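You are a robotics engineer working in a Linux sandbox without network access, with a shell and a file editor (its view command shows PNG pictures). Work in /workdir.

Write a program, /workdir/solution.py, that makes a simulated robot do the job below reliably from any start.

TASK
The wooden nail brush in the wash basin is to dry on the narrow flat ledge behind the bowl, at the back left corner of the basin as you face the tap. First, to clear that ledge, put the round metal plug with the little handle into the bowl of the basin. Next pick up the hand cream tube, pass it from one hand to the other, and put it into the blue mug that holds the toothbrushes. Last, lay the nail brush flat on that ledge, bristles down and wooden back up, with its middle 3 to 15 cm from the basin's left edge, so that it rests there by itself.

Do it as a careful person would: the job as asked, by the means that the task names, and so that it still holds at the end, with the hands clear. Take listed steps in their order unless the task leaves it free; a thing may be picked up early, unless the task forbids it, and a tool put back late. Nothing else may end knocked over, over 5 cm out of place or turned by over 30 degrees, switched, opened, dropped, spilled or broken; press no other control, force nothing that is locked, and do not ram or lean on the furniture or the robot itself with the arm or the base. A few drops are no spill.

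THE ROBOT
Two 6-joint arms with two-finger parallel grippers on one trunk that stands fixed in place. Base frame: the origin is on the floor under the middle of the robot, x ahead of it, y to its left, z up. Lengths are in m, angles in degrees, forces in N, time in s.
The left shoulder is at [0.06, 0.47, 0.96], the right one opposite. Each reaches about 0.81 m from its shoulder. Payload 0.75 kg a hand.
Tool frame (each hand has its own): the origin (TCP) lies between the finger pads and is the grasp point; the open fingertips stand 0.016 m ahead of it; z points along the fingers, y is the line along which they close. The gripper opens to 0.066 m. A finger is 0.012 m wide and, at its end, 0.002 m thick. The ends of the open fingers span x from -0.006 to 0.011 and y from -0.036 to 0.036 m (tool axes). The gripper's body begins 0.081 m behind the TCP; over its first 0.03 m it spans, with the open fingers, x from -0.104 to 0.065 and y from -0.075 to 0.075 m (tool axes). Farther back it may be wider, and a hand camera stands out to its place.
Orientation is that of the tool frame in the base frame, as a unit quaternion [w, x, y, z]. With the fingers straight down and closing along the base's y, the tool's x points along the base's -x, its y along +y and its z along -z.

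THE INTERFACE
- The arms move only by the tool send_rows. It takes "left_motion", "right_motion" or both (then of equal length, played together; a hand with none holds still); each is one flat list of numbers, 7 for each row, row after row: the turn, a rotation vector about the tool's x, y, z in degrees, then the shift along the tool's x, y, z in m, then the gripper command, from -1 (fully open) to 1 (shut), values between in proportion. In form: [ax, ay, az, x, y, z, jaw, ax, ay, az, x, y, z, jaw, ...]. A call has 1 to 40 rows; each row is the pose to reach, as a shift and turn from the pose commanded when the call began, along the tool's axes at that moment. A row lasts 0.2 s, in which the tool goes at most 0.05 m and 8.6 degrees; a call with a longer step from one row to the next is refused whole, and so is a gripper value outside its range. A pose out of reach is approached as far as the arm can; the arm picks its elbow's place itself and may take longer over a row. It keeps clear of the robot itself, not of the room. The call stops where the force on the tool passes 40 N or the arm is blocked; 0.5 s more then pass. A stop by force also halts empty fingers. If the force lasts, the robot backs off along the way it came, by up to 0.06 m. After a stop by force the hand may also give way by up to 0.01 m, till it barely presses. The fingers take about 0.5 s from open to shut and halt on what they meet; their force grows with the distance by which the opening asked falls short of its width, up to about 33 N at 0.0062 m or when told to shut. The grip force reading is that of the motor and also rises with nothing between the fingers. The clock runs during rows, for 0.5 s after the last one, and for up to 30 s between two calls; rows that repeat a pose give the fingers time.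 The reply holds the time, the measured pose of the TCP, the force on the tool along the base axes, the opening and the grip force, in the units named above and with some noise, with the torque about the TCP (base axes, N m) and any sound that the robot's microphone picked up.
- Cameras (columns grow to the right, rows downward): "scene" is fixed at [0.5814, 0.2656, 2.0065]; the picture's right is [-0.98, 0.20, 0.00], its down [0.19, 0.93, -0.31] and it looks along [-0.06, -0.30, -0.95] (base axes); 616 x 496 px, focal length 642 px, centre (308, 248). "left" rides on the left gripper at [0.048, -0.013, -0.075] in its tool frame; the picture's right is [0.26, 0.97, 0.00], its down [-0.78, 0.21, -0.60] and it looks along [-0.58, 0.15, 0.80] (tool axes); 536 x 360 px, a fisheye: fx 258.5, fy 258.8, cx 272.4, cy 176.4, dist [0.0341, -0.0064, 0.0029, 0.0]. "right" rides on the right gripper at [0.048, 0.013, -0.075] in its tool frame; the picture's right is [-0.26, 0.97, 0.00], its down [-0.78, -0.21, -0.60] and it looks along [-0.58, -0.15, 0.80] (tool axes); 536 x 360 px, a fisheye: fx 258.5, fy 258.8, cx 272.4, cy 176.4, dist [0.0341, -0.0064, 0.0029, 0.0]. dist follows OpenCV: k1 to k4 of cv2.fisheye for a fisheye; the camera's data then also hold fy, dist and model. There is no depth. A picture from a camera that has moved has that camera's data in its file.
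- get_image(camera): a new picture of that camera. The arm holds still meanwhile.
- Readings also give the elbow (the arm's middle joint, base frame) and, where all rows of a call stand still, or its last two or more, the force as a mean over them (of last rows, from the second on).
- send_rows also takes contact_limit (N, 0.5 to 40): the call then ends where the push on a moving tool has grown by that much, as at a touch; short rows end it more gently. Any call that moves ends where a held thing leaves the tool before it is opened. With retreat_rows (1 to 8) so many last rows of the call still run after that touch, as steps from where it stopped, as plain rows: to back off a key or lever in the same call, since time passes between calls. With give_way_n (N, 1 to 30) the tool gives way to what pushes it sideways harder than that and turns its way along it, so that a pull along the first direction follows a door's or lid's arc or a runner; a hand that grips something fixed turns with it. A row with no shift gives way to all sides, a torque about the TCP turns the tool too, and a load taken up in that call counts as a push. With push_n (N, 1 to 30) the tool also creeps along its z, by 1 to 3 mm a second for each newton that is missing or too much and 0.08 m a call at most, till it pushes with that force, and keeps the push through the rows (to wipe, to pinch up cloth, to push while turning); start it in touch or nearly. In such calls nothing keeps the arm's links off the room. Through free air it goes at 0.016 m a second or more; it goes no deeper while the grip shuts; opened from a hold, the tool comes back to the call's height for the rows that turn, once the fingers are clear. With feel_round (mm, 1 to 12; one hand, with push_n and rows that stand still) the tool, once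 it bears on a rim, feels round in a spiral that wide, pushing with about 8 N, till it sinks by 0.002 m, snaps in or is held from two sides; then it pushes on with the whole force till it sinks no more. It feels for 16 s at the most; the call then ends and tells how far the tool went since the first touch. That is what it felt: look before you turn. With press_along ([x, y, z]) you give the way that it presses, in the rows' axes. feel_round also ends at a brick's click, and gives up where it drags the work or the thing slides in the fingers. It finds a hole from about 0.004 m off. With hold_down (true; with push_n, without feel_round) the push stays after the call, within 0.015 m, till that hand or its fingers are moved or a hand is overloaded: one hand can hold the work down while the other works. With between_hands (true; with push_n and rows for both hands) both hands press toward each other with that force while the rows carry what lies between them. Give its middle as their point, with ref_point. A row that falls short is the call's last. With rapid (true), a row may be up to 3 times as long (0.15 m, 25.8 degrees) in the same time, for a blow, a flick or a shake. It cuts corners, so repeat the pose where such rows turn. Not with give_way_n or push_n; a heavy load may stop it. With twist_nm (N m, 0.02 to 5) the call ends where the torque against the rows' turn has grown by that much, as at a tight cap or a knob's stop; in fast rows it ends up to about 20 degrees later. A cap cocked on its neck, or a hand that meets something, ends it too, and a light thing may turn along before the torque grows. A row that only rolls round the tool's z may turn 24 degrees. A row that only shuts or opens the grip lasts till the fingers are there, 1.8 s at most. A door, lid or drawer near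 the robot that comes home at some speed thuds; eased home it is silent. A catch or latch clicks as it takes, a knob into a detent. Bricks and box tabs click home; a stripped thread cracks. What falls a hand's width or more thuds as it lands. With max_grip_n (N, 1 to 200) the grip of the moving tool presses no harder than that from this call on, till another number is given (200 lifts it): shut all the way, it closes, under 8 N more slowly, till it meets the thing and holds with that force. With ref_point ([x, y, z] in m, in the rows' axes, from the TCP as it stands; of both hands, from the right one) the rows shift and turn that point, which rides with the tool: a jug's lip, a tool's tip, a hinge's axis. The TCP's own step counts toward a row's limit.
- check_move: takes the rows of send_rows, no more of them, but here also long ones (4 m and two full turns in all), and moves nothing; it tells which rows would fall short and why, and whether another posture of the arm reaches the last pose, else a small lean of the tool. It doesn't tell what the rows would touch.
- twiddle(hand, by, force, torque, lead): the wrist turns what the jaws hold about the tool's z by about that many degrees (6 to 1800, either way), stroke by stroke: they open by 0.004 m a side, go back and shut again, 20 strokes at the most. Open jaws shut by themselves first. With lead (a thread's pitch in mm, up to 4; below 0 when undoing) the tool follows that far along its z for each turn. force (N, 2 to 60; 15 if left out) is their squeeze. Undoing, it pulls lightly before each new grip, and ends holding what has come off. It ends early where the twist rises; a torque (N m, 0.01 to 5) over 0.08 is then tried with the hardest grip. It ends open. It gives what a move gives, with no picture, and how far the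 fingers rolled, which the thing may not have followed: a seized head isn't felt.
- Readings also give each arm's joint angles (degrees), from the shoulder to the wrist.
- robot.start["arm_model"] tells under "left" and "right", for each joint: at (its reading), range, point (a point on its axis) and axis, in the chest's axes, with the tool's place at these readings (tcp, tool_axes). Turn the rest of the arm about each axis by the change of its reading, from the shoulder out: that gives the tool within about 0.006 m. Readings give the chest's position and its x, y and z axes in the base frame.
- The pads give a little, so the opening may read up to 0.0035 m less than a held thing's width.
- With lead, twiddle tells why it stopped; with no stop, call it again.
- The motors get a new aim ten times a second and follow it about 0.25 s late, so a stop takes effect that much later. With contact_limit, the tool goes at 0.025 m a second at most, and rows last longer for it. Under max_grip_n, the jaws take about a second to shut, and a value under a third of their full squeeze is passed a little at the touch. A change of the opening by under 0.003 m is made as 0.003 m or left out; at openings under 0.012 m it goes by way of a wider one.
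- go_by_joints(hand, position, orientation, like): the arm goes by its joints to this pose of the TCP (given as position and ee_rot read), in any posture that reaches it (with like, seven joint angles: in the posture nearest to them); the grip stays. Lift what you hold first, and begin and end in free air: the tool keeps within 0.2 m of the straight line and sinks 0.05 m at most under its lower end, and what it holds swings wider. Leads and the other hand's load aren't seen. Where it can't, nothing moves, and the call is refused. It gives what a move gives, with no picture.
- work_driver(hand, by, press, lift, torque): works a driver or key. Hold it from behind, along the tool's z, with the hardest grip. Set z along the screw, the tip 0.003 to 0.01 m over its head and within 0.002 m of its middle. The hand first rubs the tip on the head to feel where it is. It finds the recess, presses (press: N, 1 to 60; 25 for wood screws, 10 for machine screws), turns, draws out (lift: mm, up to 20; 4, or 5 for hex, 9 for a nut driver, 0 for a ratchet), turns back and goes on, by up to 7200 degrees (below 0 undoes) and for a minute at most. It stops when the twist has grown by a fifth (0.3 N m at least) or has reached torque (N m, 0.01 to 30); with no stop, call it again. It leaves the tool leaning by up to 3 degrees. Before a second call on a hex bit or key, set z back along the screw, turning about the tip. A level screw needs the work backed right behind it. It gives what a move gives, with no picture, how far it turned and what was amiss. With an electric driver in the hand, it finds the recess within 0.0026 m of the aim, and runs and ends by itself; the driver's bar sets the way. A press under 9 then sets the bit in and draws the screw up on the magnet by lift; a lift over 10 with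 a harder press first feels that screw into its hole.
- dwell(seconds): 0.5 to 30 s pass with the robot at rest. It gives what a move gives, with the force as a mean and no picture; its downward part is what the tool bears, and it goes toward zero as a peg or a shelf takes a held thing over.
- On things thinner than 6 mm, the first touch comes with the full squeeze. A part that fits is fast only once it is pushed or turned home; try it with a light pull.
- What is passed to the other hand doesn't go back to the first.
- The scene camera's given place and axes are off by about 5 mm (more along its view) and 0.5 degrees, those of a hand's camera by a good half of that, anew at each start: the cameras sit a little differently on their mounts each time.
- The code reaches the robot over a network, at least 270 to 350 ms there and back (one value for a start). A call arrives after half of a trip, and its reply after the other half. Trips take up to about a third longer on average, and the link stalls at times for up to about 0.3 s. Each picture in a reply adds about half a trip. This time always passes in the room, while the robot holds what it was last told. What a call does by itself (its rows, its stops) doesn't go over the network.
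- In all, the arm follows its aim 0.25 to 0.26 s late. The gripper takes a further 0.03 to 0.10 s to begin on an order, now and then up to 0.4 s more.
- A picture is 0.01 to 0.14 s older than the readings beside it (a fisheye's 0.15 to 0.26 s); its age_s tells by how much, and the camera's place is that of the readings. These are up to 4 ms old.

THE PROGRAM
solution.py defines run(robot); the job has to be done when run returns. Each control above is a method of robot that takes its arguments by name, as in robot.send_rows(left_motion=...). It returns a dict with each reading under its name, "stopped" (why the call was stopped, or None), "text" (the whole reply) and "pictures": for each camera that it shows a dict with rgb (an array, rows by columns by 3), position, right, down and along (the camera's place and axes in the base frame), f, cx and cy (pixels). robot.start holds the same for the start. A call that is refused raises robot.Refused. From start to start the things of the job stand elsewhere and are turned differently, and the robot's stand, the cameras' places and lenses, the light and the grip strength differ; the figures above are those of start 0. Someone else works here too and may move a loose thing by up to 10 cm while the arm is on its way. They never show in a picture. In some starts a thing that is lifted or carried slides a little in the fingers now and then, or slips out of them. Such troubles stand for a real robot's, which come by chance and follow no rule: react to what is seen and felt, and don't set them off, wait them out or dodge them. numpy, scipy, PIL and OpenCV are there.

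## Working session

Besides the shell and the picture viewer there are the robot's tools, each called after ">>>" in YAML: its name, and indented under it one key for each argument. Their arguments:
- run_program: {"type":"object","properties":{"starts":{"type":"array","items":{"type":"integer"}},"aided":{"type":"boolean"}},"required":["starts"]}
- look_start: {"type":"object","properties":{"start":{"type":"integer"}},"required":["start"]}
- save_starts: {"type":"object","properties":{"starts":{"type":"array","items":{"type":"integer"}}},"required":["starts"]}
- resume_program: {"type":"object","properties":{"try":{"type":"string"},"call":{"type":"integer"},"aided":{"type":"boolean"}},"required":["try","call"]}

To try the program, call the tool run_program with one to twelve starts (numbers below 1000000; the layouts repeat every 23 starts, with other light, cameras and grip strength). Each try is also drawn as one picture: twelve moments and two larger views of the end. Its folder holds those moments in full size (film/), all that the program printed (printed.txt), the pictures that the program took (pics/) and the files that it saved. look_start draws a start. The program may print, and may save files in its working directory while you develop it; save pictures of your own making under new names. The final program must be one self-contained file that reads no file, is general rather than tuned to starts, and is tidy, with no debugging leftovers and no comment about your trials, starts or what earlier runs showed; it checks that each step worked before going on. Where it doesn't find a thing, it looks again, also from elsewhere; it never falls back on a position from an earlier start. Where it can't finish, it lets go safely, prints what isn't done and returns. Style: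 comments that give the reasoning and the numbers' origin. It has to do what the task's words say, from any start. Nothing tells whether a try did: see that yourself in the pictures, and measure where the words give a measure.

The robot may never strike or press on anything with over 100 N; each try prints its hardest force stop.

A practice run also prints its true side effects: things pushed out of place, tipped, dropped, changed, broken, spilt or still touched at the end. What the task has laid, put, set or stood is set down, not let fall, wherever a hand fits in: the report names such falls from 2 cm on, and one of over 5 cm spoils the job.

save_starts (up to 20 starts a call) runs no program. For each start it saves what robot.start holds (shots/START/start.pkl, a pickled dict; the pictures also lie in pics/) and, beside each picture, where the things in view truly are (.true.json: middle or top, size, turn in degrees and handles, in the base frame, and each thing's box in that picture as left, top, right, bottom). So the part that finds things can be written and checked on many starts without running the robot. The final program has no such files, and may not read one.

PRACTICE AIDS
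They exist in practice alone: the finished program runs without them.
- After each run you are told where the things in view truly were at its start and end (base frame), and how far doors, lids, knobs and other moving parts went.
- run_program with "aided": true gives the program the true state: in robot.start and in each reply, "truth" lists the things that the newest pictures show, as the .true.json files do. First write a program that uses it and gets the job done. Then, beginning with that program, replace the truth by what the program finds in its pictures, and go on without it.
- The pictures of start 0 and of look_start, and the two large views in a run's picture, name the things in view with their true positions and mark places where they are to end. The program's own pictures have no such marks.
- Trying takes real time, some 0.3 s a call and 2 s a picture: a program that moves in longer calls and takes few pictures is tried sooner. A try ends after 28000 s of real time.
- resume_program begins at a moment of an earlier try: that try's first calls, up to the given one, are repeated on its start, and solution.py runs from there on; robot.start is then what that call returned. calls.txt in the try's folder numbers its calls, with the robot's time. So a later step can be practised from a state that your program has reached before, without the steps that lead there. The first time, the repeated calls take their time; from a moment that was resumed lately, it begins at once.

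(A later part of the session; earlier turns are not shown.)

```bash
cd /workdir/dev; sed -n 294,602p p5_job.py
```

```text
    def take(self, arm, name, watch, choose, opening, widths):
        """Grip a thing. watch looks where it is, and choose gives the tool's pose for that."""
        thing = self.close_in(arm, name, watch, choose, opening)
        hold = arm.tool.inverse() @ thing
        arm.grip(0)
        if not widths[0] < arm.opening < widths[1]:
            shut = arm.opening
            arm.grip(opening)
            if shut < EMPTY:
                self.rule_out(name)
            raise Trouble(f"the {arm.name} hand shut to {shut:.3f} m, which is not the {name}")
        del self.room.things[name]
        self.laid.discard(name)
        # Shutting has drawn the thing's axis to the middle between the pads.
        between = hold.p - hold.z * (hold.p @ hold.z)
        arm.load, arm.hold = name, hold + [0, -between[1], 0]

    def pick_up(self, name, grip, arms, spots=None):
        """Lift a thing with the hand that suits best, also for the spots that it is to go to. Returns that hand."""
        judges = {arm: self.judge(arm, name, grip, spots) for arm in arms}
        foreseen = {arm: judges[arm]().min() for arm in arms}
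        arm = min(arms, key=foreseen.get)
        if foreseen[arm] > 8 * BLOCKED:
            self.rule_out(name)  # another camera may tell otherwise
            raise Trouble(f"there is no getting at the {name} where it seems to be")
        tried = []

        def choose(last):
            tools, cost = self.room.things[name] @ grip.tools, judges[arm]()
            if cost.min() > 2 * foreseen[arm] + BLOCKED:
                raise Trouble(f"the {arm.name} hand cannot get at the {name}")
            if last is not None:  # a change of mind costs a detour
                cost = cost + np.minimum(unlikeness(tools, last, 0.03), 1) * (4 + cost.min() / 2)
            tried[:] = [tools[np.argmin(cost)]]
            return tried[0]

        self.park(arm.other)
        try:
            self.take(arm, name, self.watch, choose, grip.opening, grip.widths)
        except Trouble:
            arm.snags += tried
            raise
        arm.move(arm.tool + 0.025 * UP, pace=0.008)
        self.check_hold(arm)
        return arm

    def set_down(self, arm, spots):
        """Lower the load onto the best of some spots, let go and draw the hand back."""
        name, opening = arm.load, min(arm.opening + 0.021, WIDE)
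        for _ in range(3):
            planned = arm.hold
            cost, postures = self.costs(arm, [spots.poses @ planned.inverse()], opening, load=False)
            best = np.argmin(cost + spots.dislike)
            if cost[best] > BLOCKED:
                raise Trouble(f"the {arm.name} hand cannot set the {name} down as it holds it")
            spot = spots.poses[best]
            self.travel(arm, arm.posture((spot + 0.035 * UP) @ planned.inverse(), np.sign(postures[best, 4])))
            self.check_hold(arm)
            if length(turn_of(arm.hold.R @ planned.R.T)) < 8:  # else it has swung on the way
                break
        arm.move((spot + 0.012 * UP) @ arm.hold.inverse(), pace=0.008, within=0.004)
        arm.move(spot @ arm.hold.inverse(), pace=0.004, within=0.003)
        self.let_go(arm, opening)
        self.room.things[name] = spot
        self.laid.add(name)
        # A hand that lies flat in the bowl has to rise as it draws back.
        rises = np.array([0.01, 0.05, 0.09])
        way = [drawn_back(arm.tool, share * LOOK_FROM) + share * np.outer(rises, UP) for share in (0.15, 1)]
        arm.move(way[-1][np.argmin(self.costs(arm, way)[0] + rises / 0.02)], pace=0.01)

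    def spots(self, name, places, dislike, rests):
        """A thing at some places in the basin's frame, turned every way and in any of some rests, of
        which the first is liked best. dislike judges its place, and how far it reaches to and fro."""
        flips = (0,) if all(map(lies_upright, rests)) else (0, 180)
        place, rank, yaw, flip = grid(range(len(places)), range(len(rests)), range(-180, 180, 10), flips).astype(int)
        rests = Pose([rest.p for rest in rests], [rest.R for rest in rests])
        poses = Pose(places[place], about_z(yaw)) @ rests[rank] @ Pose(R=about_z(flip))
        body, radius = poses(LOAD_BALLS[name][:, :3]), LOAD_BALLS[name][:, 3].max()
        dislike = dislike(poses.p, body[..., 0].min(-1) - radius, body[..., 0].max(-1) + radius)
        for other, thing in self.room.things.items():
            if other != name:  # room for a finger beside whatever lies there
                gap = block_gap((thing.inverse() @ self.room.basin)(body), *BLOCKS[other][0]).min(-1) - radius
                dislike += (shortfall(gap, 0.03) / 0.01) ** 2
        liked = dislike < dislike.min() + 4
        return Spots(self.room.basin @ poses[liked], (dislike + 4 * rank)[liked])

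    def bowl_spots(self, name, *rests):
        """Near the middle, along the bowl, and off the drain, whose round edge would be taken for the plug's."""
        def dislike(place, front, back):
            x, y, _ = (place - BOWL_MIDDLE).T
            drain = shortfall(np.hypot(x - DRAIN, y), 0.065)
            return np.hypot(x, y) / 0.1 + (back - front) / 0.04 + (drain / 0.015) ** 2

        x, y = grid(np.arange(-0.06, 0.061, 0.02), np.arange(-0.14, 0.141, 0.02))
        return self.spots(name, BOWL_MIDDLE + np.c_[x, y, 0 * x], dislike, rests)

    def ledge_spots(self, name, *rests):
        def dislike(place, front, back):
            # The brush is to lie 3 to 15 cm from the left edge, so 9 cm leaves most room for error.
            tight = np.hypot(shortfall(front, LEDGE_EDGE + 0.01), shortfall(WALL - back, 0.03))
            return (tight / 0.015) ** 2 + ((BASIN_HALF[1] - place[:, 1] - 0.09) / 0.04) ** 2

        x, inset = grid((0.152, 0.158, 0.164), (0.07, 0.09, 0.11))
        return self.spots(name, np.c_[x, BASIN_HALF[1] - inset, 0 * x], dislike, rests)

    def brink_spots(self, name, *rests):
        """With its middle only just on the ledge, and an end out over the bowl."""
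        places = np.array([[LEDGE_EDGE + 0.015, BASIN_HALF[1] - inset, 0] for inset in (0.09, 0.11, 0.13)])
        return self.spots(name, places, lambda place, front, back: 0 * front, rests)

    @staticmethod
    def let_go(arm, opening):
        arm.load = None
        arm.grip(opening)

    def lift_clear(self, arm):
        """Raise a load straight up from wherever it was stopped, till there is room round it."""
        lifts = np.arange(0.02, 0.15, 0.01)
        tools = arm.tool + np.outer(lifts, UP)
        cost = arm.balls(arm.posture(tools, np.sign(arm.angles[4]))).crowding(self.room, 0.015) + lifts / 0.05
        arm.move(tools[np.argmin(cost)], pace=0.008)

    def draw_clear(self, arm):
        """Get an empty hand out from wherever it was stopped."""
        fingers = arm.tool([[0, side * arm.opening / 2, 0] for side in (-1, 1)])
        near = min(self.room.distance(fingers).min(), arm.other.balls(arm.other.angles).distance(fingers).min())
        if near < 0.04:
            arm.move(drawn_back(arm.tool, 0.08) + 0.01 * UP, pace=0.008)
        self.park(arm)


# ---------------------------------------------------------------- the job

MUG_HEIGHT, MUG_FLOOR = 0.105, 0.005
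KNOB, BAND, BELOW_CRIMP, BACK = 0.021, 0.037, 0.105, 0.026  # the heights at which things are gripped
ATTEMPTS = 10


def plug_grip(plug):
    if lies_upright(plug):
        heading, pitch = grid(range(-180, 180, 6), range(25, 56, 5))
        return Grip(grasps(KNOB, heading, pitch, 0, 0.004), 0, 0.046, (0.004, 0.022))
    # Tipped over, it has its knob underneath, so it is taken across its disc.
    heading, pitch, roll = grid(range(-180, 180, 15), range(110, 171, 15), (0, 180))
    return Grip(grasps(0.002, heading, pitch, roll, 0.007), 0, WIDE, (0.04, 0.052))


def band_grip(tube):
    """Low on the tube, which leaves the crimp for the other hand."""
    if lies_upright(tube):
        heading, pitch, beyond = grid(range(-180, 180, 5), range(45, 71, 5), (0, 0.007))
    else:
        heading, pitch, beyond = grid([*range(-120, -59, 10), *range(60, 121, 10)], range(60, 101, 5), (0.004, 0.009))
    # The other hand will come along the crimp. If that points across this hand, it has to come
    # askew to miss this one, the less so the flatter this one lies.
    across = shortfall(54 + 1.45 * (pitch - 55), np.abs(wrap(heading, 180))) / 15
    return Grip(grasps(BAND, heading, pitch, 0, beyond), across ** 2 + beyond / 0.01, 0.052, (0.02, 0.04))


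def any_tube_grip(tube):
    """For a tube that is only to be shifted, and may lie tight against something."""
    if lies_upright(tube):
        return band_grip(tube)
    height, heading, pitch, roll = grid((0.012, BAND, 0.062), range(-180, 180, 15), range(50, 131, 10), (0, 180))
    return Grip(grasps(height, heading, pitch, roll, 0.009), np.abs(height - BAND) / 0.01, 0.056, (0.02, 0.044))


def crimp_grip(tube, pitch):
    """High on the tube and with the camera on top, which is how the right hand gets it into the mug."""
    if lies_upright(tube):
        return Grip(grasps(BELOW_CRIMP, [0, 180], pitch, 180), 0, 0.044, (0.004, 0.025))
    # Lying, it can only be pinched by its narrow sides, with the very fingertips.
    return Grip(grasps(0.092, [-90, 90], pitch, 180, 0.01), 0, 0.062, (0.03, 0.048))


def over_rim(tool):
    """The fingers reach about 8 mm below their middle, and must not come down on the mug's rim."""
    return tool + shortfall(tool.p[..., 2:], RIM_HEIGHT + MUG_HEIGHT + 0.012) * UP


def roll_of(brush):
    """How far the brush has rolled about its length, to the nearest quarter turn."""
    return 90 * round(np.arctan2(brush.y[2], brush.z[2]) / (np.pi / 2))


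def brush_grip(brush):
    """From above and along the brush, however it lies. To be turned over, it is taken by its end.
    Near the bowl's side, the hand has to lean away from that and to grip less deeply."""
    roll = roll_of(brush)
    height, pitches, offsets = (0.018, range(15, 71, 5), (0, 0.036)) if roll else (BACK, range(15, 61, 5), (0,))
    heading, pitch, offset, beyond, lean = grid((0, 180), pitches, offsets, (0.002, 0.008), range(-30, 31, 10))
    tools = grasps(height, heading, pitch, 0, beyond, lean - roll)
    tools += np.outer(offset * np.cos(np.radians(heading)), [-1, 0, 0])
    return Grip(tools, (lean / 10) ** 2 + beyond / 0.004, 0.054, (0.028, 0.044))


GRIPS = {"plug": plug_grip, "tube": any_tube_grip, "brush": brush_grip}


class Job(Worker):
    def __init__(self, robot):
        super().__init__(robot)
        self.passed = False
        self.fetched = None  # the thing that was last taken for its step, rather than to be put aside
        self.blind_at = 0  # the opening at which the tube's band was last hidden from the right camera

    # ------------------------------------------------------------ any thing

    def grip_for(self, name):
        return GRIPS[name](self.room.things[name])

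    def hands_for(self, name):
        """Once passed on, the tube stays with the right hand, unless it has rolled out of that hand's reach."""
        kept = name == "tube" and self.passed and self.grasp_costs(self.right, name, self.grip_for(name)).min() < 50
        return (self.right,) if kept else self.arms

    def in_the_way(self, name, grip, arms):
        """What has to be put aside before these hands can take a thing so: another, the thing itself, or None."""
        def cost(grip, arms):
            return min(self.grasp_costs(arm, name, grip).min() for arm in arms)

        worthwhile = cost(grip, arms) - 20  # five balls' worth of touching
        if worthwhile < 0:
            return None
        gains = {name: worthwhile - cost(self.grip_for(name), self.hands_for(name))}
        for other in GRIPS.keys() & self.room.things.keys() - {name}:
            with self.room.supposing(other, None):
                gains[other] = worthwhile - cost(grip, arms)
        best = max(gains, key=gains.get)
        return best if gains[best] > 0 else None

    def make_way(self, other, name, arms, grip_for):
        """Shift one thing to a spot in the bowl that lets these hands take another, or that same one."""
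        spots = self.bowl_spots(other, *RESTS[other]).sample(600 if other == name else 1500)
        if other == name:
            for index, pose in enumerate(spots.poses):
                with self.room.supposing(name, pose):
                    spots.dislike[index] += min(self.grasp_costs(arm, name, grip_for(pose)).min() for arm in arms)
        else:
            room = length(spots.poses.at(MARKS[other] * UP) - self.room.mark(name))
            spots.dislike[:] += (shortfall(room, 0.2) / 0.03) ** 2
        self.fetched = None
        self.set_down(self.pick_up(other, self.grip_for(other), self.hands_for(other), spots), spots)

    def fetch(self, name, arms, grip_for, spots=None):
        """The hand that holds a thing; if none does, one of these picks it up."""
        for arm in self.arms:
            if arm.load == name:
                return arm
        grip = grip_for(self.room.things[name])
        other = self.in_the_way(name, grip, arms)
        if other:
            self.make_way(other, name, arms, grip_for)
            raise Trouble(f"the {other} had to be put aside first")
        self.fetched = name
        return self.pick_up(name, grip, arms, spots)

    def carry(self, name, arms, spots):
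        """Bring a thing to one of the spots. Returns the hand that did so."""
        arm = self.fetch(name, arms, GRIPS[name], spots)
        self.set_down(arm, spots)
        return arm

    # ------------------------------------------------------------ the plug

    def move_plug(self):
        self.watch(self.carry("plug", self.arms, self.bowl_spots("plug", *RESTS["plug"])), "plug")

    def plug_is_in_bowl(self):
        return "plug" in self.laid and self.room.in_bowl(self.room.things["plug"].p)

    # ------------------------------------------------------------ the tube

    def mug_spots(self):
        """The tube just over the mug's floor, on the side that the toothbrushes lean away from, at any turn."""
        place = self.room.things["mug"].p + [-0.007, 0.006, MUG_FLOOR + 0.006]
        return Pose(place, about_z(np.arange(-180, 180, 3)))

    def mug_costs(self, hold):
        tools = self.mug_spots() @ hold.inverse()
        way = [over_rim(tools + height * UP) for height in (0.13, 0.09, 0.045, 0)]
        return self.costs(self.right, way, 0.03, load=False)

    def crimp_pitch(self):
        """How the right hand must hold the tube to get it upright into the mug."""
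        pitches = np.arange(56, 85, 4)
        cost = [self.mug_costs(crimp_grip(Pose(), pitch).tools[0].inverse())[0].min() for pitch in pitches]
        return pitches[np.argmin(cost + ((pitches - 72) / 20) ** 2)]

    def plan_meeting(self, pitch):
        """Where the left hand offers the tube, and the right hand's grasp in the tube's frame."""
        left, right = self.left, self.right
        middle = self.room.basin.at(BOWL_MIDDLE)

        def layout(rows, end):
            grasp = grasps(BELOW_CRIMP, end + rows[:, 6], pitch, 180)
            tube = Pose(rows[:, :3], about_z(rows[:, 3] - end) @ about_x(rows[:, 4]) @ about_y(rows[:, 5]))
            return tube, grasp

        def score(rows, end):
            tube, grasp = layout(rows, end)
            giver = left.posture(tube @ left.hold.inverse(), 1)
            leaving = left.posture(drawn_back(tube @ left.hold.inverse(), 0.08), 1)
            taker = np.array([right.posture(drawn_back(tube @ grasp, distance), 1) for distance in (0, LOOK_FROM)])
            giving, taking = left.balls(giver), right.balls(taker[0], 0.044)
            cost = (np.maximum(left.strain(giver), left.strain(leaving)) + right.strain(taker).max(0)
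                    + giving.crowding(self.room, 0.025) + taking.crowding(self.room, 0.025)
                    + left.balls(giver, load=False).crowding(taking, 0.005))
```

```bash
cd /workdir/dev; cat p4_arm.py
```

```text
# ---------------------------------------------------------------- arms

# From the arm model: link lengths, the upper arm's bend, and the joints' ranges.
UPPER_ARM, FOREARM, HAND, BEND = 0.3059, 0.3, 0.2, 11.3
LOWEST = np.array([-175, -104, 2, -175, -105, -175])
HIGHEST = np.array([175, 70, 178, 175, 126, 175])
# Measured on free moves: a joint rests SAG past its aim, give or take PLAY of friction. At the
# shoulder both grow with the arm's weight, by so much for each metre that the wrist is out.
SAG = np.array([0, 0.1, 0.3, 0, 0.15, 0])
PLAY = np.array([0.2, 0.2, 0.53, 0.22, 0.3, 0.2])
PER_METRE = np.array([0, 2.1, 0, 0, 0, 0])
STRAIGHT_WRIST = 13  # within this of a straight wrist, rows no longer settle how the wrist rolls
WIDE, EMPTY = 0.066, 0.002  # openings: the widest, and less than anything here leaves


def hand_axes(heading, pitch, roll=0):
    """Tool axes with the fingers raised by pitch from straight down, towards heading.

    With no roll the hand's camera hangs underneath; with 180 it rides on top."""
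    return about_z(heading) @ about_y(180 - np.asarray(pitch, float)) @ about_z(roll)


class Arm:
    """One arm: its kinematics, its readings and its moves."""

    def __init__(self, robot, name):
        self.robot, self.name = robot, name
        self.side = 1 if name == "left" else -1
        self.shoulder = np.array([0.06, 0.47 * self.side, 0.96])
        self.camera = np.array([0.048, -0.013 * self.side, -0.075])  # in the tool frame
        # The left arm counts its three rolling joints the other way round.
        self.signs = np.array([-self.side, 1, 1, -self.side, 1, -self.side])
        # Only the right hand works with its camera on top, which needs the wrist bent either way.
        self.bends = (1,) if name == "left" else (1, -1)
        self.slack = np.zeros(6)  # where each joint's aim lies within its play, from -1 to 1
        self.jaw = WIDE  # the opening last asked for
        self.load, self.hold = None, None  # the name of what it holds, and its pose in the tool frame
        self.misreading = np.zeros(6)  # of the joints, as the hand's pictures show it
        self.snags = []  # the tool poses at which it came to grief
        self.other = None  # the other arm
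        self.read(robot.start)

    def read(self, reply):
        w, x, y, z = reply[self.name + "_ee_rot"]
        tool = Pose(reply[self.name + "_position"], Rotation.from_quat([x, y, z, w]).as_matrix())
        # The tool's pose is given more finely than the angles are.
        self.reading = self.nearest_posture(tool, self.signs * np.delete(reply[self.name + "_joint angles"], 2))
        self.opening = reply[self.name + "_grip_width"]

    @property
    def angles(self):
        return self.reading + self.misreading

    @property
    def tool(self):
        return self.forward(self.angles)

    def links(self, angles):
        """The poses of the shoulder, elbow, forearm, wrist and tool."""
        waist, shoulder, elbow, forearm, wrist, roll = np.moveaxis(angles, -1, 0)
        chain = [Pose(self.shoulder, about_z(waist) @ about_y(shoulder + BEND))]
        for reach, axes in ((UPPER_ARM, about_y(elbow - BEND)), (0, about_z(forearm)),
                            (FOREARM, about_y(wrist)), (HAND, about_z(roll))):
            chain.append(chain[-1] @ Pose(reach * UP, axes))
        return chain

    def forward(self, angles):
        return self.links(angles)[-1]

    def balls(self, angles, opening=None, load=True):
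        """The forearm, the hand and its load."""
        chain = self.links(angles)
        finger = FINGER_BALLS + [0, (self.opening if opening is None else opening) / 2, 0, 0]
        hand = [finger, finger * [1, -1, 1, 1], GRIPPER_BALLS]
        if self.load and load:
            balls = LOAD_BALLS[self.load]
            hand.append(np.c_[self.hold(balls[:, :3]), balls[:, 3]])
        hand = np.vstack(hand)
        places = np.concatenate([chain[-1](hand[:, :3]), chain[2](np.outer([0.12, 0.18, 0.24], UP))], -2)
        # The fingertips are led by the camera; farther back, the hand's true place is less sure.
        margins = np.clip(0.005 - 0.12 * hand[:, 2], 0.005, 0.015)
        return Balls(places, np.r_[hand[:, 3], [0.04] * 3], np.r_[margins, [0.02] * 3])

    def posture(self, tool, bent):
        """The joint angles for a tool pose, with the wrist bent to one side (+1) or the other (-1)."""
        wrist = tool.p - HAND * tool.z - self.shoulder
        span = np.clip(length(wrist), 0.1, UPPER_ARM + FOREARM)
        rise = angle_between(wrist, UP)
        upper, lower = (np.degrees(np.arccos(np.clip((a * a + span ** 2 - b * b) / (2 * a * span), -1, 1)))
                        for a, b in ((UPPER_ARM, FOREARM), (FOREARM, UPPER_ARM)))
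        rest = np.swapaxes(about_z(heading_of(wrist)) @ about_y(rise + lower), -1, -2) @ tool.R
        return np.stack([heading_of(wrist), rise - upper - BEND, upper + lower + BEND,
                         heading_of(bent * rest[..., 2]), bent * angle_between(rest[..., 2], UP),
                         heading_of(bent * rest[..., 2, :] * [-1, 1, 0])], -1)

    def nearest_posture(self, tool, angles):
        both = [self.posture(tool, bent) for bent in (1, -1)]
        return min(both, key=lambda posture: np.abs(posture - angles).sum())

    @staticmethod
    def strain(angles):
        """Zero for an easy posture, above 1 for one to avoid.

        A stretched elbow reads its own friction as a push of nearly 40 N, which stops the arm."""
        # The forearm and the hand roll far for a small move, so they get a wider margin.
        margin = (np.minimum(angles - LOWEST, HIGHEST - angles) / [1, 1, 1, 3, 1, 3]).min(-1)
        return ((shortfall(margin, 25) / 17) ** 2 + (shortfall(margin, 7) / 3.5) ** 2
                + (shortfall(angles[..., 2], 58) / 17) ** 4
                + (shortfall(np.abs(angles[..., 4]), 2 * STRAIGHT_WRIST) / STRAIGHT_WRIST) ** 2)

    def call(self, control, **arguments):
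        try:
            reply = getattr(self.robot, control)(**arguments)
        except self.robot.Refused as refusal:
            raise Trouble(f"a move of the {self.name} arm was refused: {refusal}")
        if reply["stopped"]:
            self.slack = SAG / PLAY  # a stop sets the aim to where the arm is
            self.slack[1] = 1
        for arm in (self, self.other):
            arm.read(reply)
        for arm in (self, self.other):
            if arm.load and arm.opening < EMPTY:
                load, arm.load = arm.load, None
                raise Trouble(f"the {load} slipped out of the {arm.name} hand")
        if reply["stopped"]:
            self.snags.append(self.tool)
            raise Trouble(f"the {self.name} arm was stopped: {reply['stopped']}")

    def send(self, rows, **options):
        flat = [float(value) for row in rows for value in (*row, 1 - 2 * self.jaw / WIDE)]
        self.call("send_rows", **{self.name + "_motion": flat}, **options)

    def grip(self, opening):
        self.jaw = float(np.clip(opening, 0, WIDE))
        self.send(np.zeros((4, 6)))

    def aim_for(self, posture, step=0):
        """The aim that brings the joints to a posture, their last step being this.

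        Friction makes a joint that reverses stand still for twice its play, up to 4 cm at the
        tool, so the aim leads by the play. It leads by a little less, to rather fall short."""
        self.slack = np.clip(self.slack + step / 0.08, -1, 1)
        weight = PER_METRE * length((self.links(posture)[3].p - self.shoulder)[:2])
        return posture - self.misreading - SAG - weight + 0.88 * self.slack * (PLAY + weight)

    def play_rows(self, postures):
        """Pass through postures, the first being the present one, a row for each."""
        aims = [self.aim_for(postures[0])]
        for before, after in zip(postures, postures[1:]):
            aim = self.aim_for(after, after - before)
            # Taking up the play gets rows of its own.
            if np.abs(aim - after + before - aims[-1]).max() > 1:
                aims.append(aim - after + before)
            aims.append(aim)
        aims = self.forward(np.array(aims))
        for first in range(0, len(aims.p) - 1, 40):
            steps = aims[first].inverse() @ aims[first + 1:first + 41]
            self.send(np.c_[turn_of(steps.R), steps.p])

    def line(self, goal, pace):
        """The postures along a straight move of the tool, pace apart."""
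        rows = max(length(goal.p - self.tool.p) / pace, length(turn_of(goal.R @ self.tool.R.T)) / 4, 1)
        way = self.tool.line_to(goal, np.linspace(0, 1, int(np.ceil(rows)) + 1))
        postures = [self.angles]
        for tool in way:
            postures.append(self.nearest_posture(tool, postures[-1]))
        return np.array(postures[1:])

    def move(self, goal, pace=0.015, within=None):
        """Go straight to goal; with within, make up what is missing till it is that near."""
        for _ in range(3):
            self.play_rows(self.line(goal, pace))
            if within is None or length(goal.p - self.tool.p) < within:
                break

    def swing(self, corners):
        """Go by the joints through the postures in corners."""
        run = [self.angles]
        for corner in corners:
            dense = self.forward(np.linspace(run[-1], corner, 21))
            rows = max(length(np.diff(dense.p, axis=0)).sum() / 0.02, np.abs(corner - run[-1]).sum() / 7, 1)
            postures = np.linspace(run[-1], corner, int(np.ceil(rows)) + 1)
            straight = np.abs(postures[:, 4]) < STRAIGHT_WRIST
            for row in range(1, len(postures)):
                if not straight[row - 1:row + 1].any():
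                    run.append(postures[row])
                elif not straight[row] or row == len(postures) - 1:
                    self.play_rows(run)
                    self.cross_wrist(postures[row])
                    run = [postures[row]]
        self.play_rows(run)

    def cross_wrist(self, posture):
        """Rows cannot lead through the straight wrist, so the arm takes that bit by its joints."""
        aim = self.forward(self.aim_for(posture, posture - self.angles))
        x, y, z, w = Rotation.from_matrix(aim.R).as_quat().tolist()
        self.call("go_by_joints", hand=self.name, position=aim.p.tolist(), orientation=[w, x, y, z],
                  like=np.insert(self.signs * posture, 2, 0).tolist())


# ---------------------------------------------------------------- cameras

class HandCamera:
    """An arm's camera. Its pictures also show how it sits on its mount and how the arm misreads."""

    def __init__(self, arm, room):
        self.arm, self.room = arm, room
        self.mount_shift, self.mount_seen = np.zeros(3), 0.45  # less is no proof of a shift
        # The wrist's three joints read some degrees wrong. Measured against things at known places,
        # the first three joints then read wrong so as to make up for part of that.
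        self.ways_to_misread = np.array([[-0.33, 0, 0, 1, 0, 0],
                                         [0.13 * arm.side, 0.43, -0.68, 0, 1, 0],
                                         [0, 0, 0, 0, 0, 1]])
        self.postures, self.lines = [], []  # one entry for each picture
        self.look()

    def look(self):
        arm = self.arm
        view = View(arm.robot.get_image(camera=arm.name)["pictures"][arm.name])
        as_read = arm.forward(arm.reading)
        if arm.opening > WIDE - 0.001:
            shift, seen = view.mount_shift(as_read, arm.side)
            if seen > self.mount_seen:
                self.mount_shift, self.mount_seen = shift, seen
        view.camera += as_read.R @ self.mount_shift
        view.hide_fingers(as_read, arm.opening)
        self.square_up(view)
        view.camera = arm.tool @ as_read.inverse() @ view.camera
        return view

    def square_up(self, view):
        """Find the misreading that best squares all straight edges seen so far with the room.

        Tiles, walls and cupboards run along the basin's axes. The plane through such an edge and
        the camera holds one of these axes, so its normal has no share along that one."""
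        normals, sizes = view.lines()
        chain = self.arm.links(self.arm.reading)
        joints = np.array([UP, chain[0].y, chain[1].y, chain[2].z, chain[3].y, chain[4].z])
        change = np.cross(np.radians(self.ways_to_misread @ joints), normals[:, None])
        self.lines.append((normals @ self.room.basin.R, change @ self.room.basin.R, sizes,
                           np.full(len(sizes), len(self.postures))))
        self.postures.append(self.arm.reading)
        normals, change, sizes, picture = (np.concatenate(column) for column in zip(*self.lines))
        # Pictures from much the same posture show the same edges, stray ones too, and so share one vote.
        apart = length(np.array(self.postures)[:, None] - self.postures)
        votes = 1 / np.exp(-np.square(apart / 30)).sum(1)
        weights = np.minimum(sizes / 30, 2) * votes[picture] / np.sqrt(votes.sum())
        best = np.zeros(3)
        for leeway, spread, crowd in ((0.017, 3, 150), (0.008, 0.75, 60)):
            def agreement(rows):
                miss = np.abs(normals + np.tensordot(rows, change, (1, 1))).min(-1)
                closeness = np.exp(-np.square(miss / np.hypot(leeway, 0.7 / sizes)) / 2)
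                return closeness @ weights - np.square(rows / 3).sum(-1) / 2

            best = search(agreement, best, [spread] * 3, rounds=7, crowd=crowd)[0]
        self.arm.misreading = best @ self.ways_to_misread
```

```bash
cd /workdir; ls runs/026_start51 runs/026_start51/film; cat runs/026_start51/printed.txt; cut -c1-220 runs/026_start51/calls.txt | sed -n 60,125p
```

```text
runs/026_start51:
calls.txt
film
film.png
pics
printed.txt
solution.py

runs/026_start51/film:
00_0s.png
01_42s.png
02_74s.png
03_91s.png
04_116s.png
05_150s.png
06_200s.png
07_261s.png
08_320s.png
09_379s.png
10_474s.png
11_572s.png
Trouble in moving the plug: the tube had to be put aside first.
Trouble in moving the tube: the tube has shifted in the left hand.
Trouble in moving the tube: the tube has shifted in the left hand.
Trouble in moving the tube: the left arm was stopped: stopped in row 1 (left hand): the force on the tool passed its limit at 57 N (the readings are from after the stop); the commanded pose is now the measured one.
The job is done.
60 170.9 s send_rows
61 171.2 s get_image
62 174.1 s send_rows
63 174.4 s get_image
64 177.1 s send_rows
65 179.2 s send_rows
66 189.8 s send_rows
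67 192.1 s send_rows
68 197.4 s send_rows
69 197.8 s get_image
70 200.5 s send_rows
71 200.8 s get_image
72 205.9 s send_rows
73 207.4 s send_rows
74 216.5 s send_rows
75 222.9 s send_rows
76 223.3 s get_image
77 227.6 s send_rows
78 233.8 s send_rows
79 235.5 s go_by_joints
80 240.5 s send_rows
81 240.9 s get_image
82 243.4 s send_rows
83 243.7 s get_image
84 246.1 s send_rows
85 246.5 s get_image
86 248.3 s send_rows
87 248.6 s get_image
88 251.2 s send_rows
89 251.6 s get_image
90 255.2 s send_rows
91 261.0 s send_rows
92 262.6 s send_rows
93 268.8 s send_rows
94 270.4 s go_by_joints
95 278.3 s send_rows
96 278.6 s get_image
97 283.7 s send_rows
98 285.2 s send_rows
99 286.2 s send_rows
100 287.3 s send_rows
101 289.2 s send_rows
102 291.0 s send_rows
103 292.9 s send_rows
104 294.1 s send_rows
105 301.4 s send_rows
106 303.1 s go_by_joints
107 308.8 s send_rows
108 312.2 s send_rows
109 319.2 s send_rows
110 319.6 s get_image
111 324.6 s get_image
112 331.8 s send_rows
113 332.1 s get_image
114 341.0 s send_rows
115 341.4 s get_image
116 351.9 s send_rows
117 352.2 s get_image
118 355.3 s send_rows
119 355.6 s get_image
120 357.9 s send_rows
121 358.2 s get_image
122 361.3 s send_rows
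123 361.7 s get_image
124 363.9 s send_rows
125 364.3 s get_image
```

```bash
cd /workdir/dev; ls ../runs/026_start51/pics | grep png | tr '\n' ' '; cat rv.py
```

```text
000_left.png 000_right.png 000_scene.png 001_left.png 002_right.png 007_left.png 010_left.png 012_left.png 015_left.png 017_left.png 033_scene.png 038_left.png 040_left.png 044_left.png 047_left.png 049_left.png 052_left.png 054_left.png 058_left.png 062_left.png 068_left.png 071_left.png 076_left.png 078_left.png 081_left.png 083_left.png 090_right.png 093_right.png 099_right.png 105_right.png 107_right.png 110_right.png 112_right.png 114_right.png 123_right.png 139_scene.png 140_scene.png 142_left.png 144_left.png 147_left.png 149_left.png 151_left.png 153_left.png 155_left.png 162_right.png 164_right.png 166_right.png 168_right.png 171_right.png 173_right.png 175_right.png 180_right.png 185_right.png 187_left.png 189_right.png 192_right.png 198_right.png 203_left.png 206_left.png 208_left.png 210_left.png 213_left.png 217_left.png 224_left.png 228_left.png 230_left.png 232_left.png 234_left.png 237_left.png 239_left.png 245_left.png """replay helper: views with the program's own camera corrections and state AFTER each picture"""
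import time,glob,pickle,sys,os
from common import grid as sheet
for f in sorted(glob.glob('/workdir/dev/p[0-5]_*.py')): exec(compile(open(f).read(),f,'exec'))
np.set_printoptions(linewidth=220,suppress=True,precision=3)
class Run:
    def __init__(s,run):
        s.name=run; s.L=pickle.load(open(f'/workdir/runs/{run}/log.pkl','rb'))
    def state(s,i):
        return s.L[min(i,len(s.L)-1)][1]['state']
    def arms(s,i,j=None):
        """arms at call i (readings up to i), with the state recorded before call j (default i+1)"""
        st=s.state(i+1 if j is None else j)
        class R: start=next(r for t,r in s.L[:i+1][::-1] if 'left_position' in r)
        A={h:Arm(R,h) for h in('left','right')}
        for h,a in A.items():
            x=st['arms'][h]; a.misreading=x['mis']; a.load=x['load']; a.hold=x['hold'] and Pose(*x['hold']); a.mount=x['mount']
        A['left'].other,A['right'].other=A['right'],A['left']
        return A
    def things(s,i): return {n:Pose(*x) for n,x in s.state(i)['things'].items()}
    def room(s,i):
        r=Room(Pose(*s.state(i)['basin'])); r.things=s.things(i); return r
    def view(s,i,cam=None):
        pics=s.L[i][1]['pictures']; cam=cam or list(pics)[0]; v=View(pics[cam]); v.cam=cam; v.tag=s.L[i][0].split('_run_code/')[-1]; v.i=i
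        if cam=='scene': v.camera+=s.state(i+1)['scene']; return v
        a=s.arms(i)[cam]; ar=a.forward(a.reading); v.camera+=ar.R@a.mount; v.hide_fingers(ar,a.opening); v.camera=a.tool@ar.inverse()@v.camera; v.arm=a
        return v
    def job(s,i):
        j=Job.__new__(Job); A=s.arms(i); j.left,j.right=A['left'],A['right']; j.room=s.room(i+1); j.passed=False; j.laid=set(); j.decoys=[]; return j
    def truth(s,i,name):
        from common import tr
        return next(tr(r)[name] for t,r in s.L[:i+1][::-1] if r.get('truth') and name in tr(r))
    def pics(s,tag='',cam=None): return [i for i,(t,r) in enumerate(s.L) if i and r['pictures'] and tag in t and (cam is None or cam in r['pictures'])]
def dr(img,v,P,col,s=1):
    uv=(v.project(np.array(P,float))+0.5)*s-0.5
    for a,b in zip(uv[:-1],uv[1:]):
        if np.linalg.norm(a-b)<100*s and np.abs(a).max()<1e4: cv2.line(img,tuple((a*16).astype(int)),tuple((b*16).astype(int)),col,1,cv2.LINE_AA,4)
WIRE={'plug':[ring(.0045,.0235,.0235,.0235,24),ring(.0235,.008,.008,.008,12)],
 'tube':[ring(0,.0145,.0145,.0145,16),ring(.021,.0155,.0155,.0155,16),ring(.043,.017,.0145,.0145,16),np.array([[-.022,0,.123],[0,0,.123],[.022,0,.123]])],
 'brush':[ring(.03,.0475,.018,.011,32),ring(.016,.0475,.018,.011,32)],'mug':[ring(.104,.038,.038,.038,28),ring(0,.038,.038,.038,28)],'soap':[ring(.05,.021,.03,.02,20)]}
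def canvas(v,s=1): return cv2.resize((255*(v.rgb/255.)**0.8).astype(np.uint8),None,fx=s,fy=s,interpolation=cv2.INTER_CUBIC)
def wire(im,v,name,pose,col,s=1):
    for w in WIRE[name]: dr(im,v,pose(w),col,s)
def crop(im,v,point,half,s,size,text=''):
    c=(v.project(np.array(point,float)[None])[0]+.5)*s; h=half/v.pixel_size(point)*s
    M=np.array([[size/2/h,0,size/2-c[0]*size/2/h],[0,size/2/h,size/2-c[1]*size/2/h]]); o=cv2.warpAffine(im,M,(size,size),flags=cv2.INTER_CUBIC if h<size/2 else cv2.INTER_LINEAR)
    cv2.putText(o,text,(2,11),0,0.4,(255,255,0)); return o
def annotated(R,i,s=1,j=None):
    v=R.view(i); im=canvas(v,s)
    if j is None:
        j=i+1
        while j<len(R.L)-1 and R.L[j][1]['pictures']: j+=1
    for n,t in R.things(j).items(): wire(im,v,n,t,(0,255,0),s)
    for a in R.arms(i,j).values():
        if a.load: wire(im,v,a.load,a.tool@a.hold,(255,0,255),s)
    cv2.putText(im,f'{R.name}:{i} {v.tag[-45:]}',(3,12),0,0.42,(255,255,0)); return v,im
if __name__=='__main__':
    # rv.py out cols scale run:i,j,k ...
    ims=[]
    for a in sys.argv[4:]:
        run,idx=a.split(':'); R=Run(run)
        for i in idx.split(','):
            im=annotated(R,int(i),2)[1]; f=float(sys.argv[3])/2; ims.append(cv2.resize(im,(int(536*2*f),int(360*2*f)),interpolation=cv2.INTER_AREA))
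    sheet(ims,int(sys.argv[2]),sys.argv[1])
```

```bash
cd /workdir/dev; python - <<'E'
import cv2,numpy as np
d='/workdir/runs/026_start51/pics/'
fs=['083_left','090_right','093_right','099_right','105_right','107_right','110_right','112_right','114_right','123_right','139_scene','140_scene']
ims=[]
for f in fs:
    im=cv2.resize(cv2.imread(d+f+'.png'),(536,360)); cv2.putText(im,f,(3,14),0,0.5,(0,255,255)); ims.append(im)
cv2.imwrite('/tmp/a.png',np.vstack([np.hstack(ims[i:i+3]) for i in range(0,12,3)]))
E
```

```text
(no output)
```

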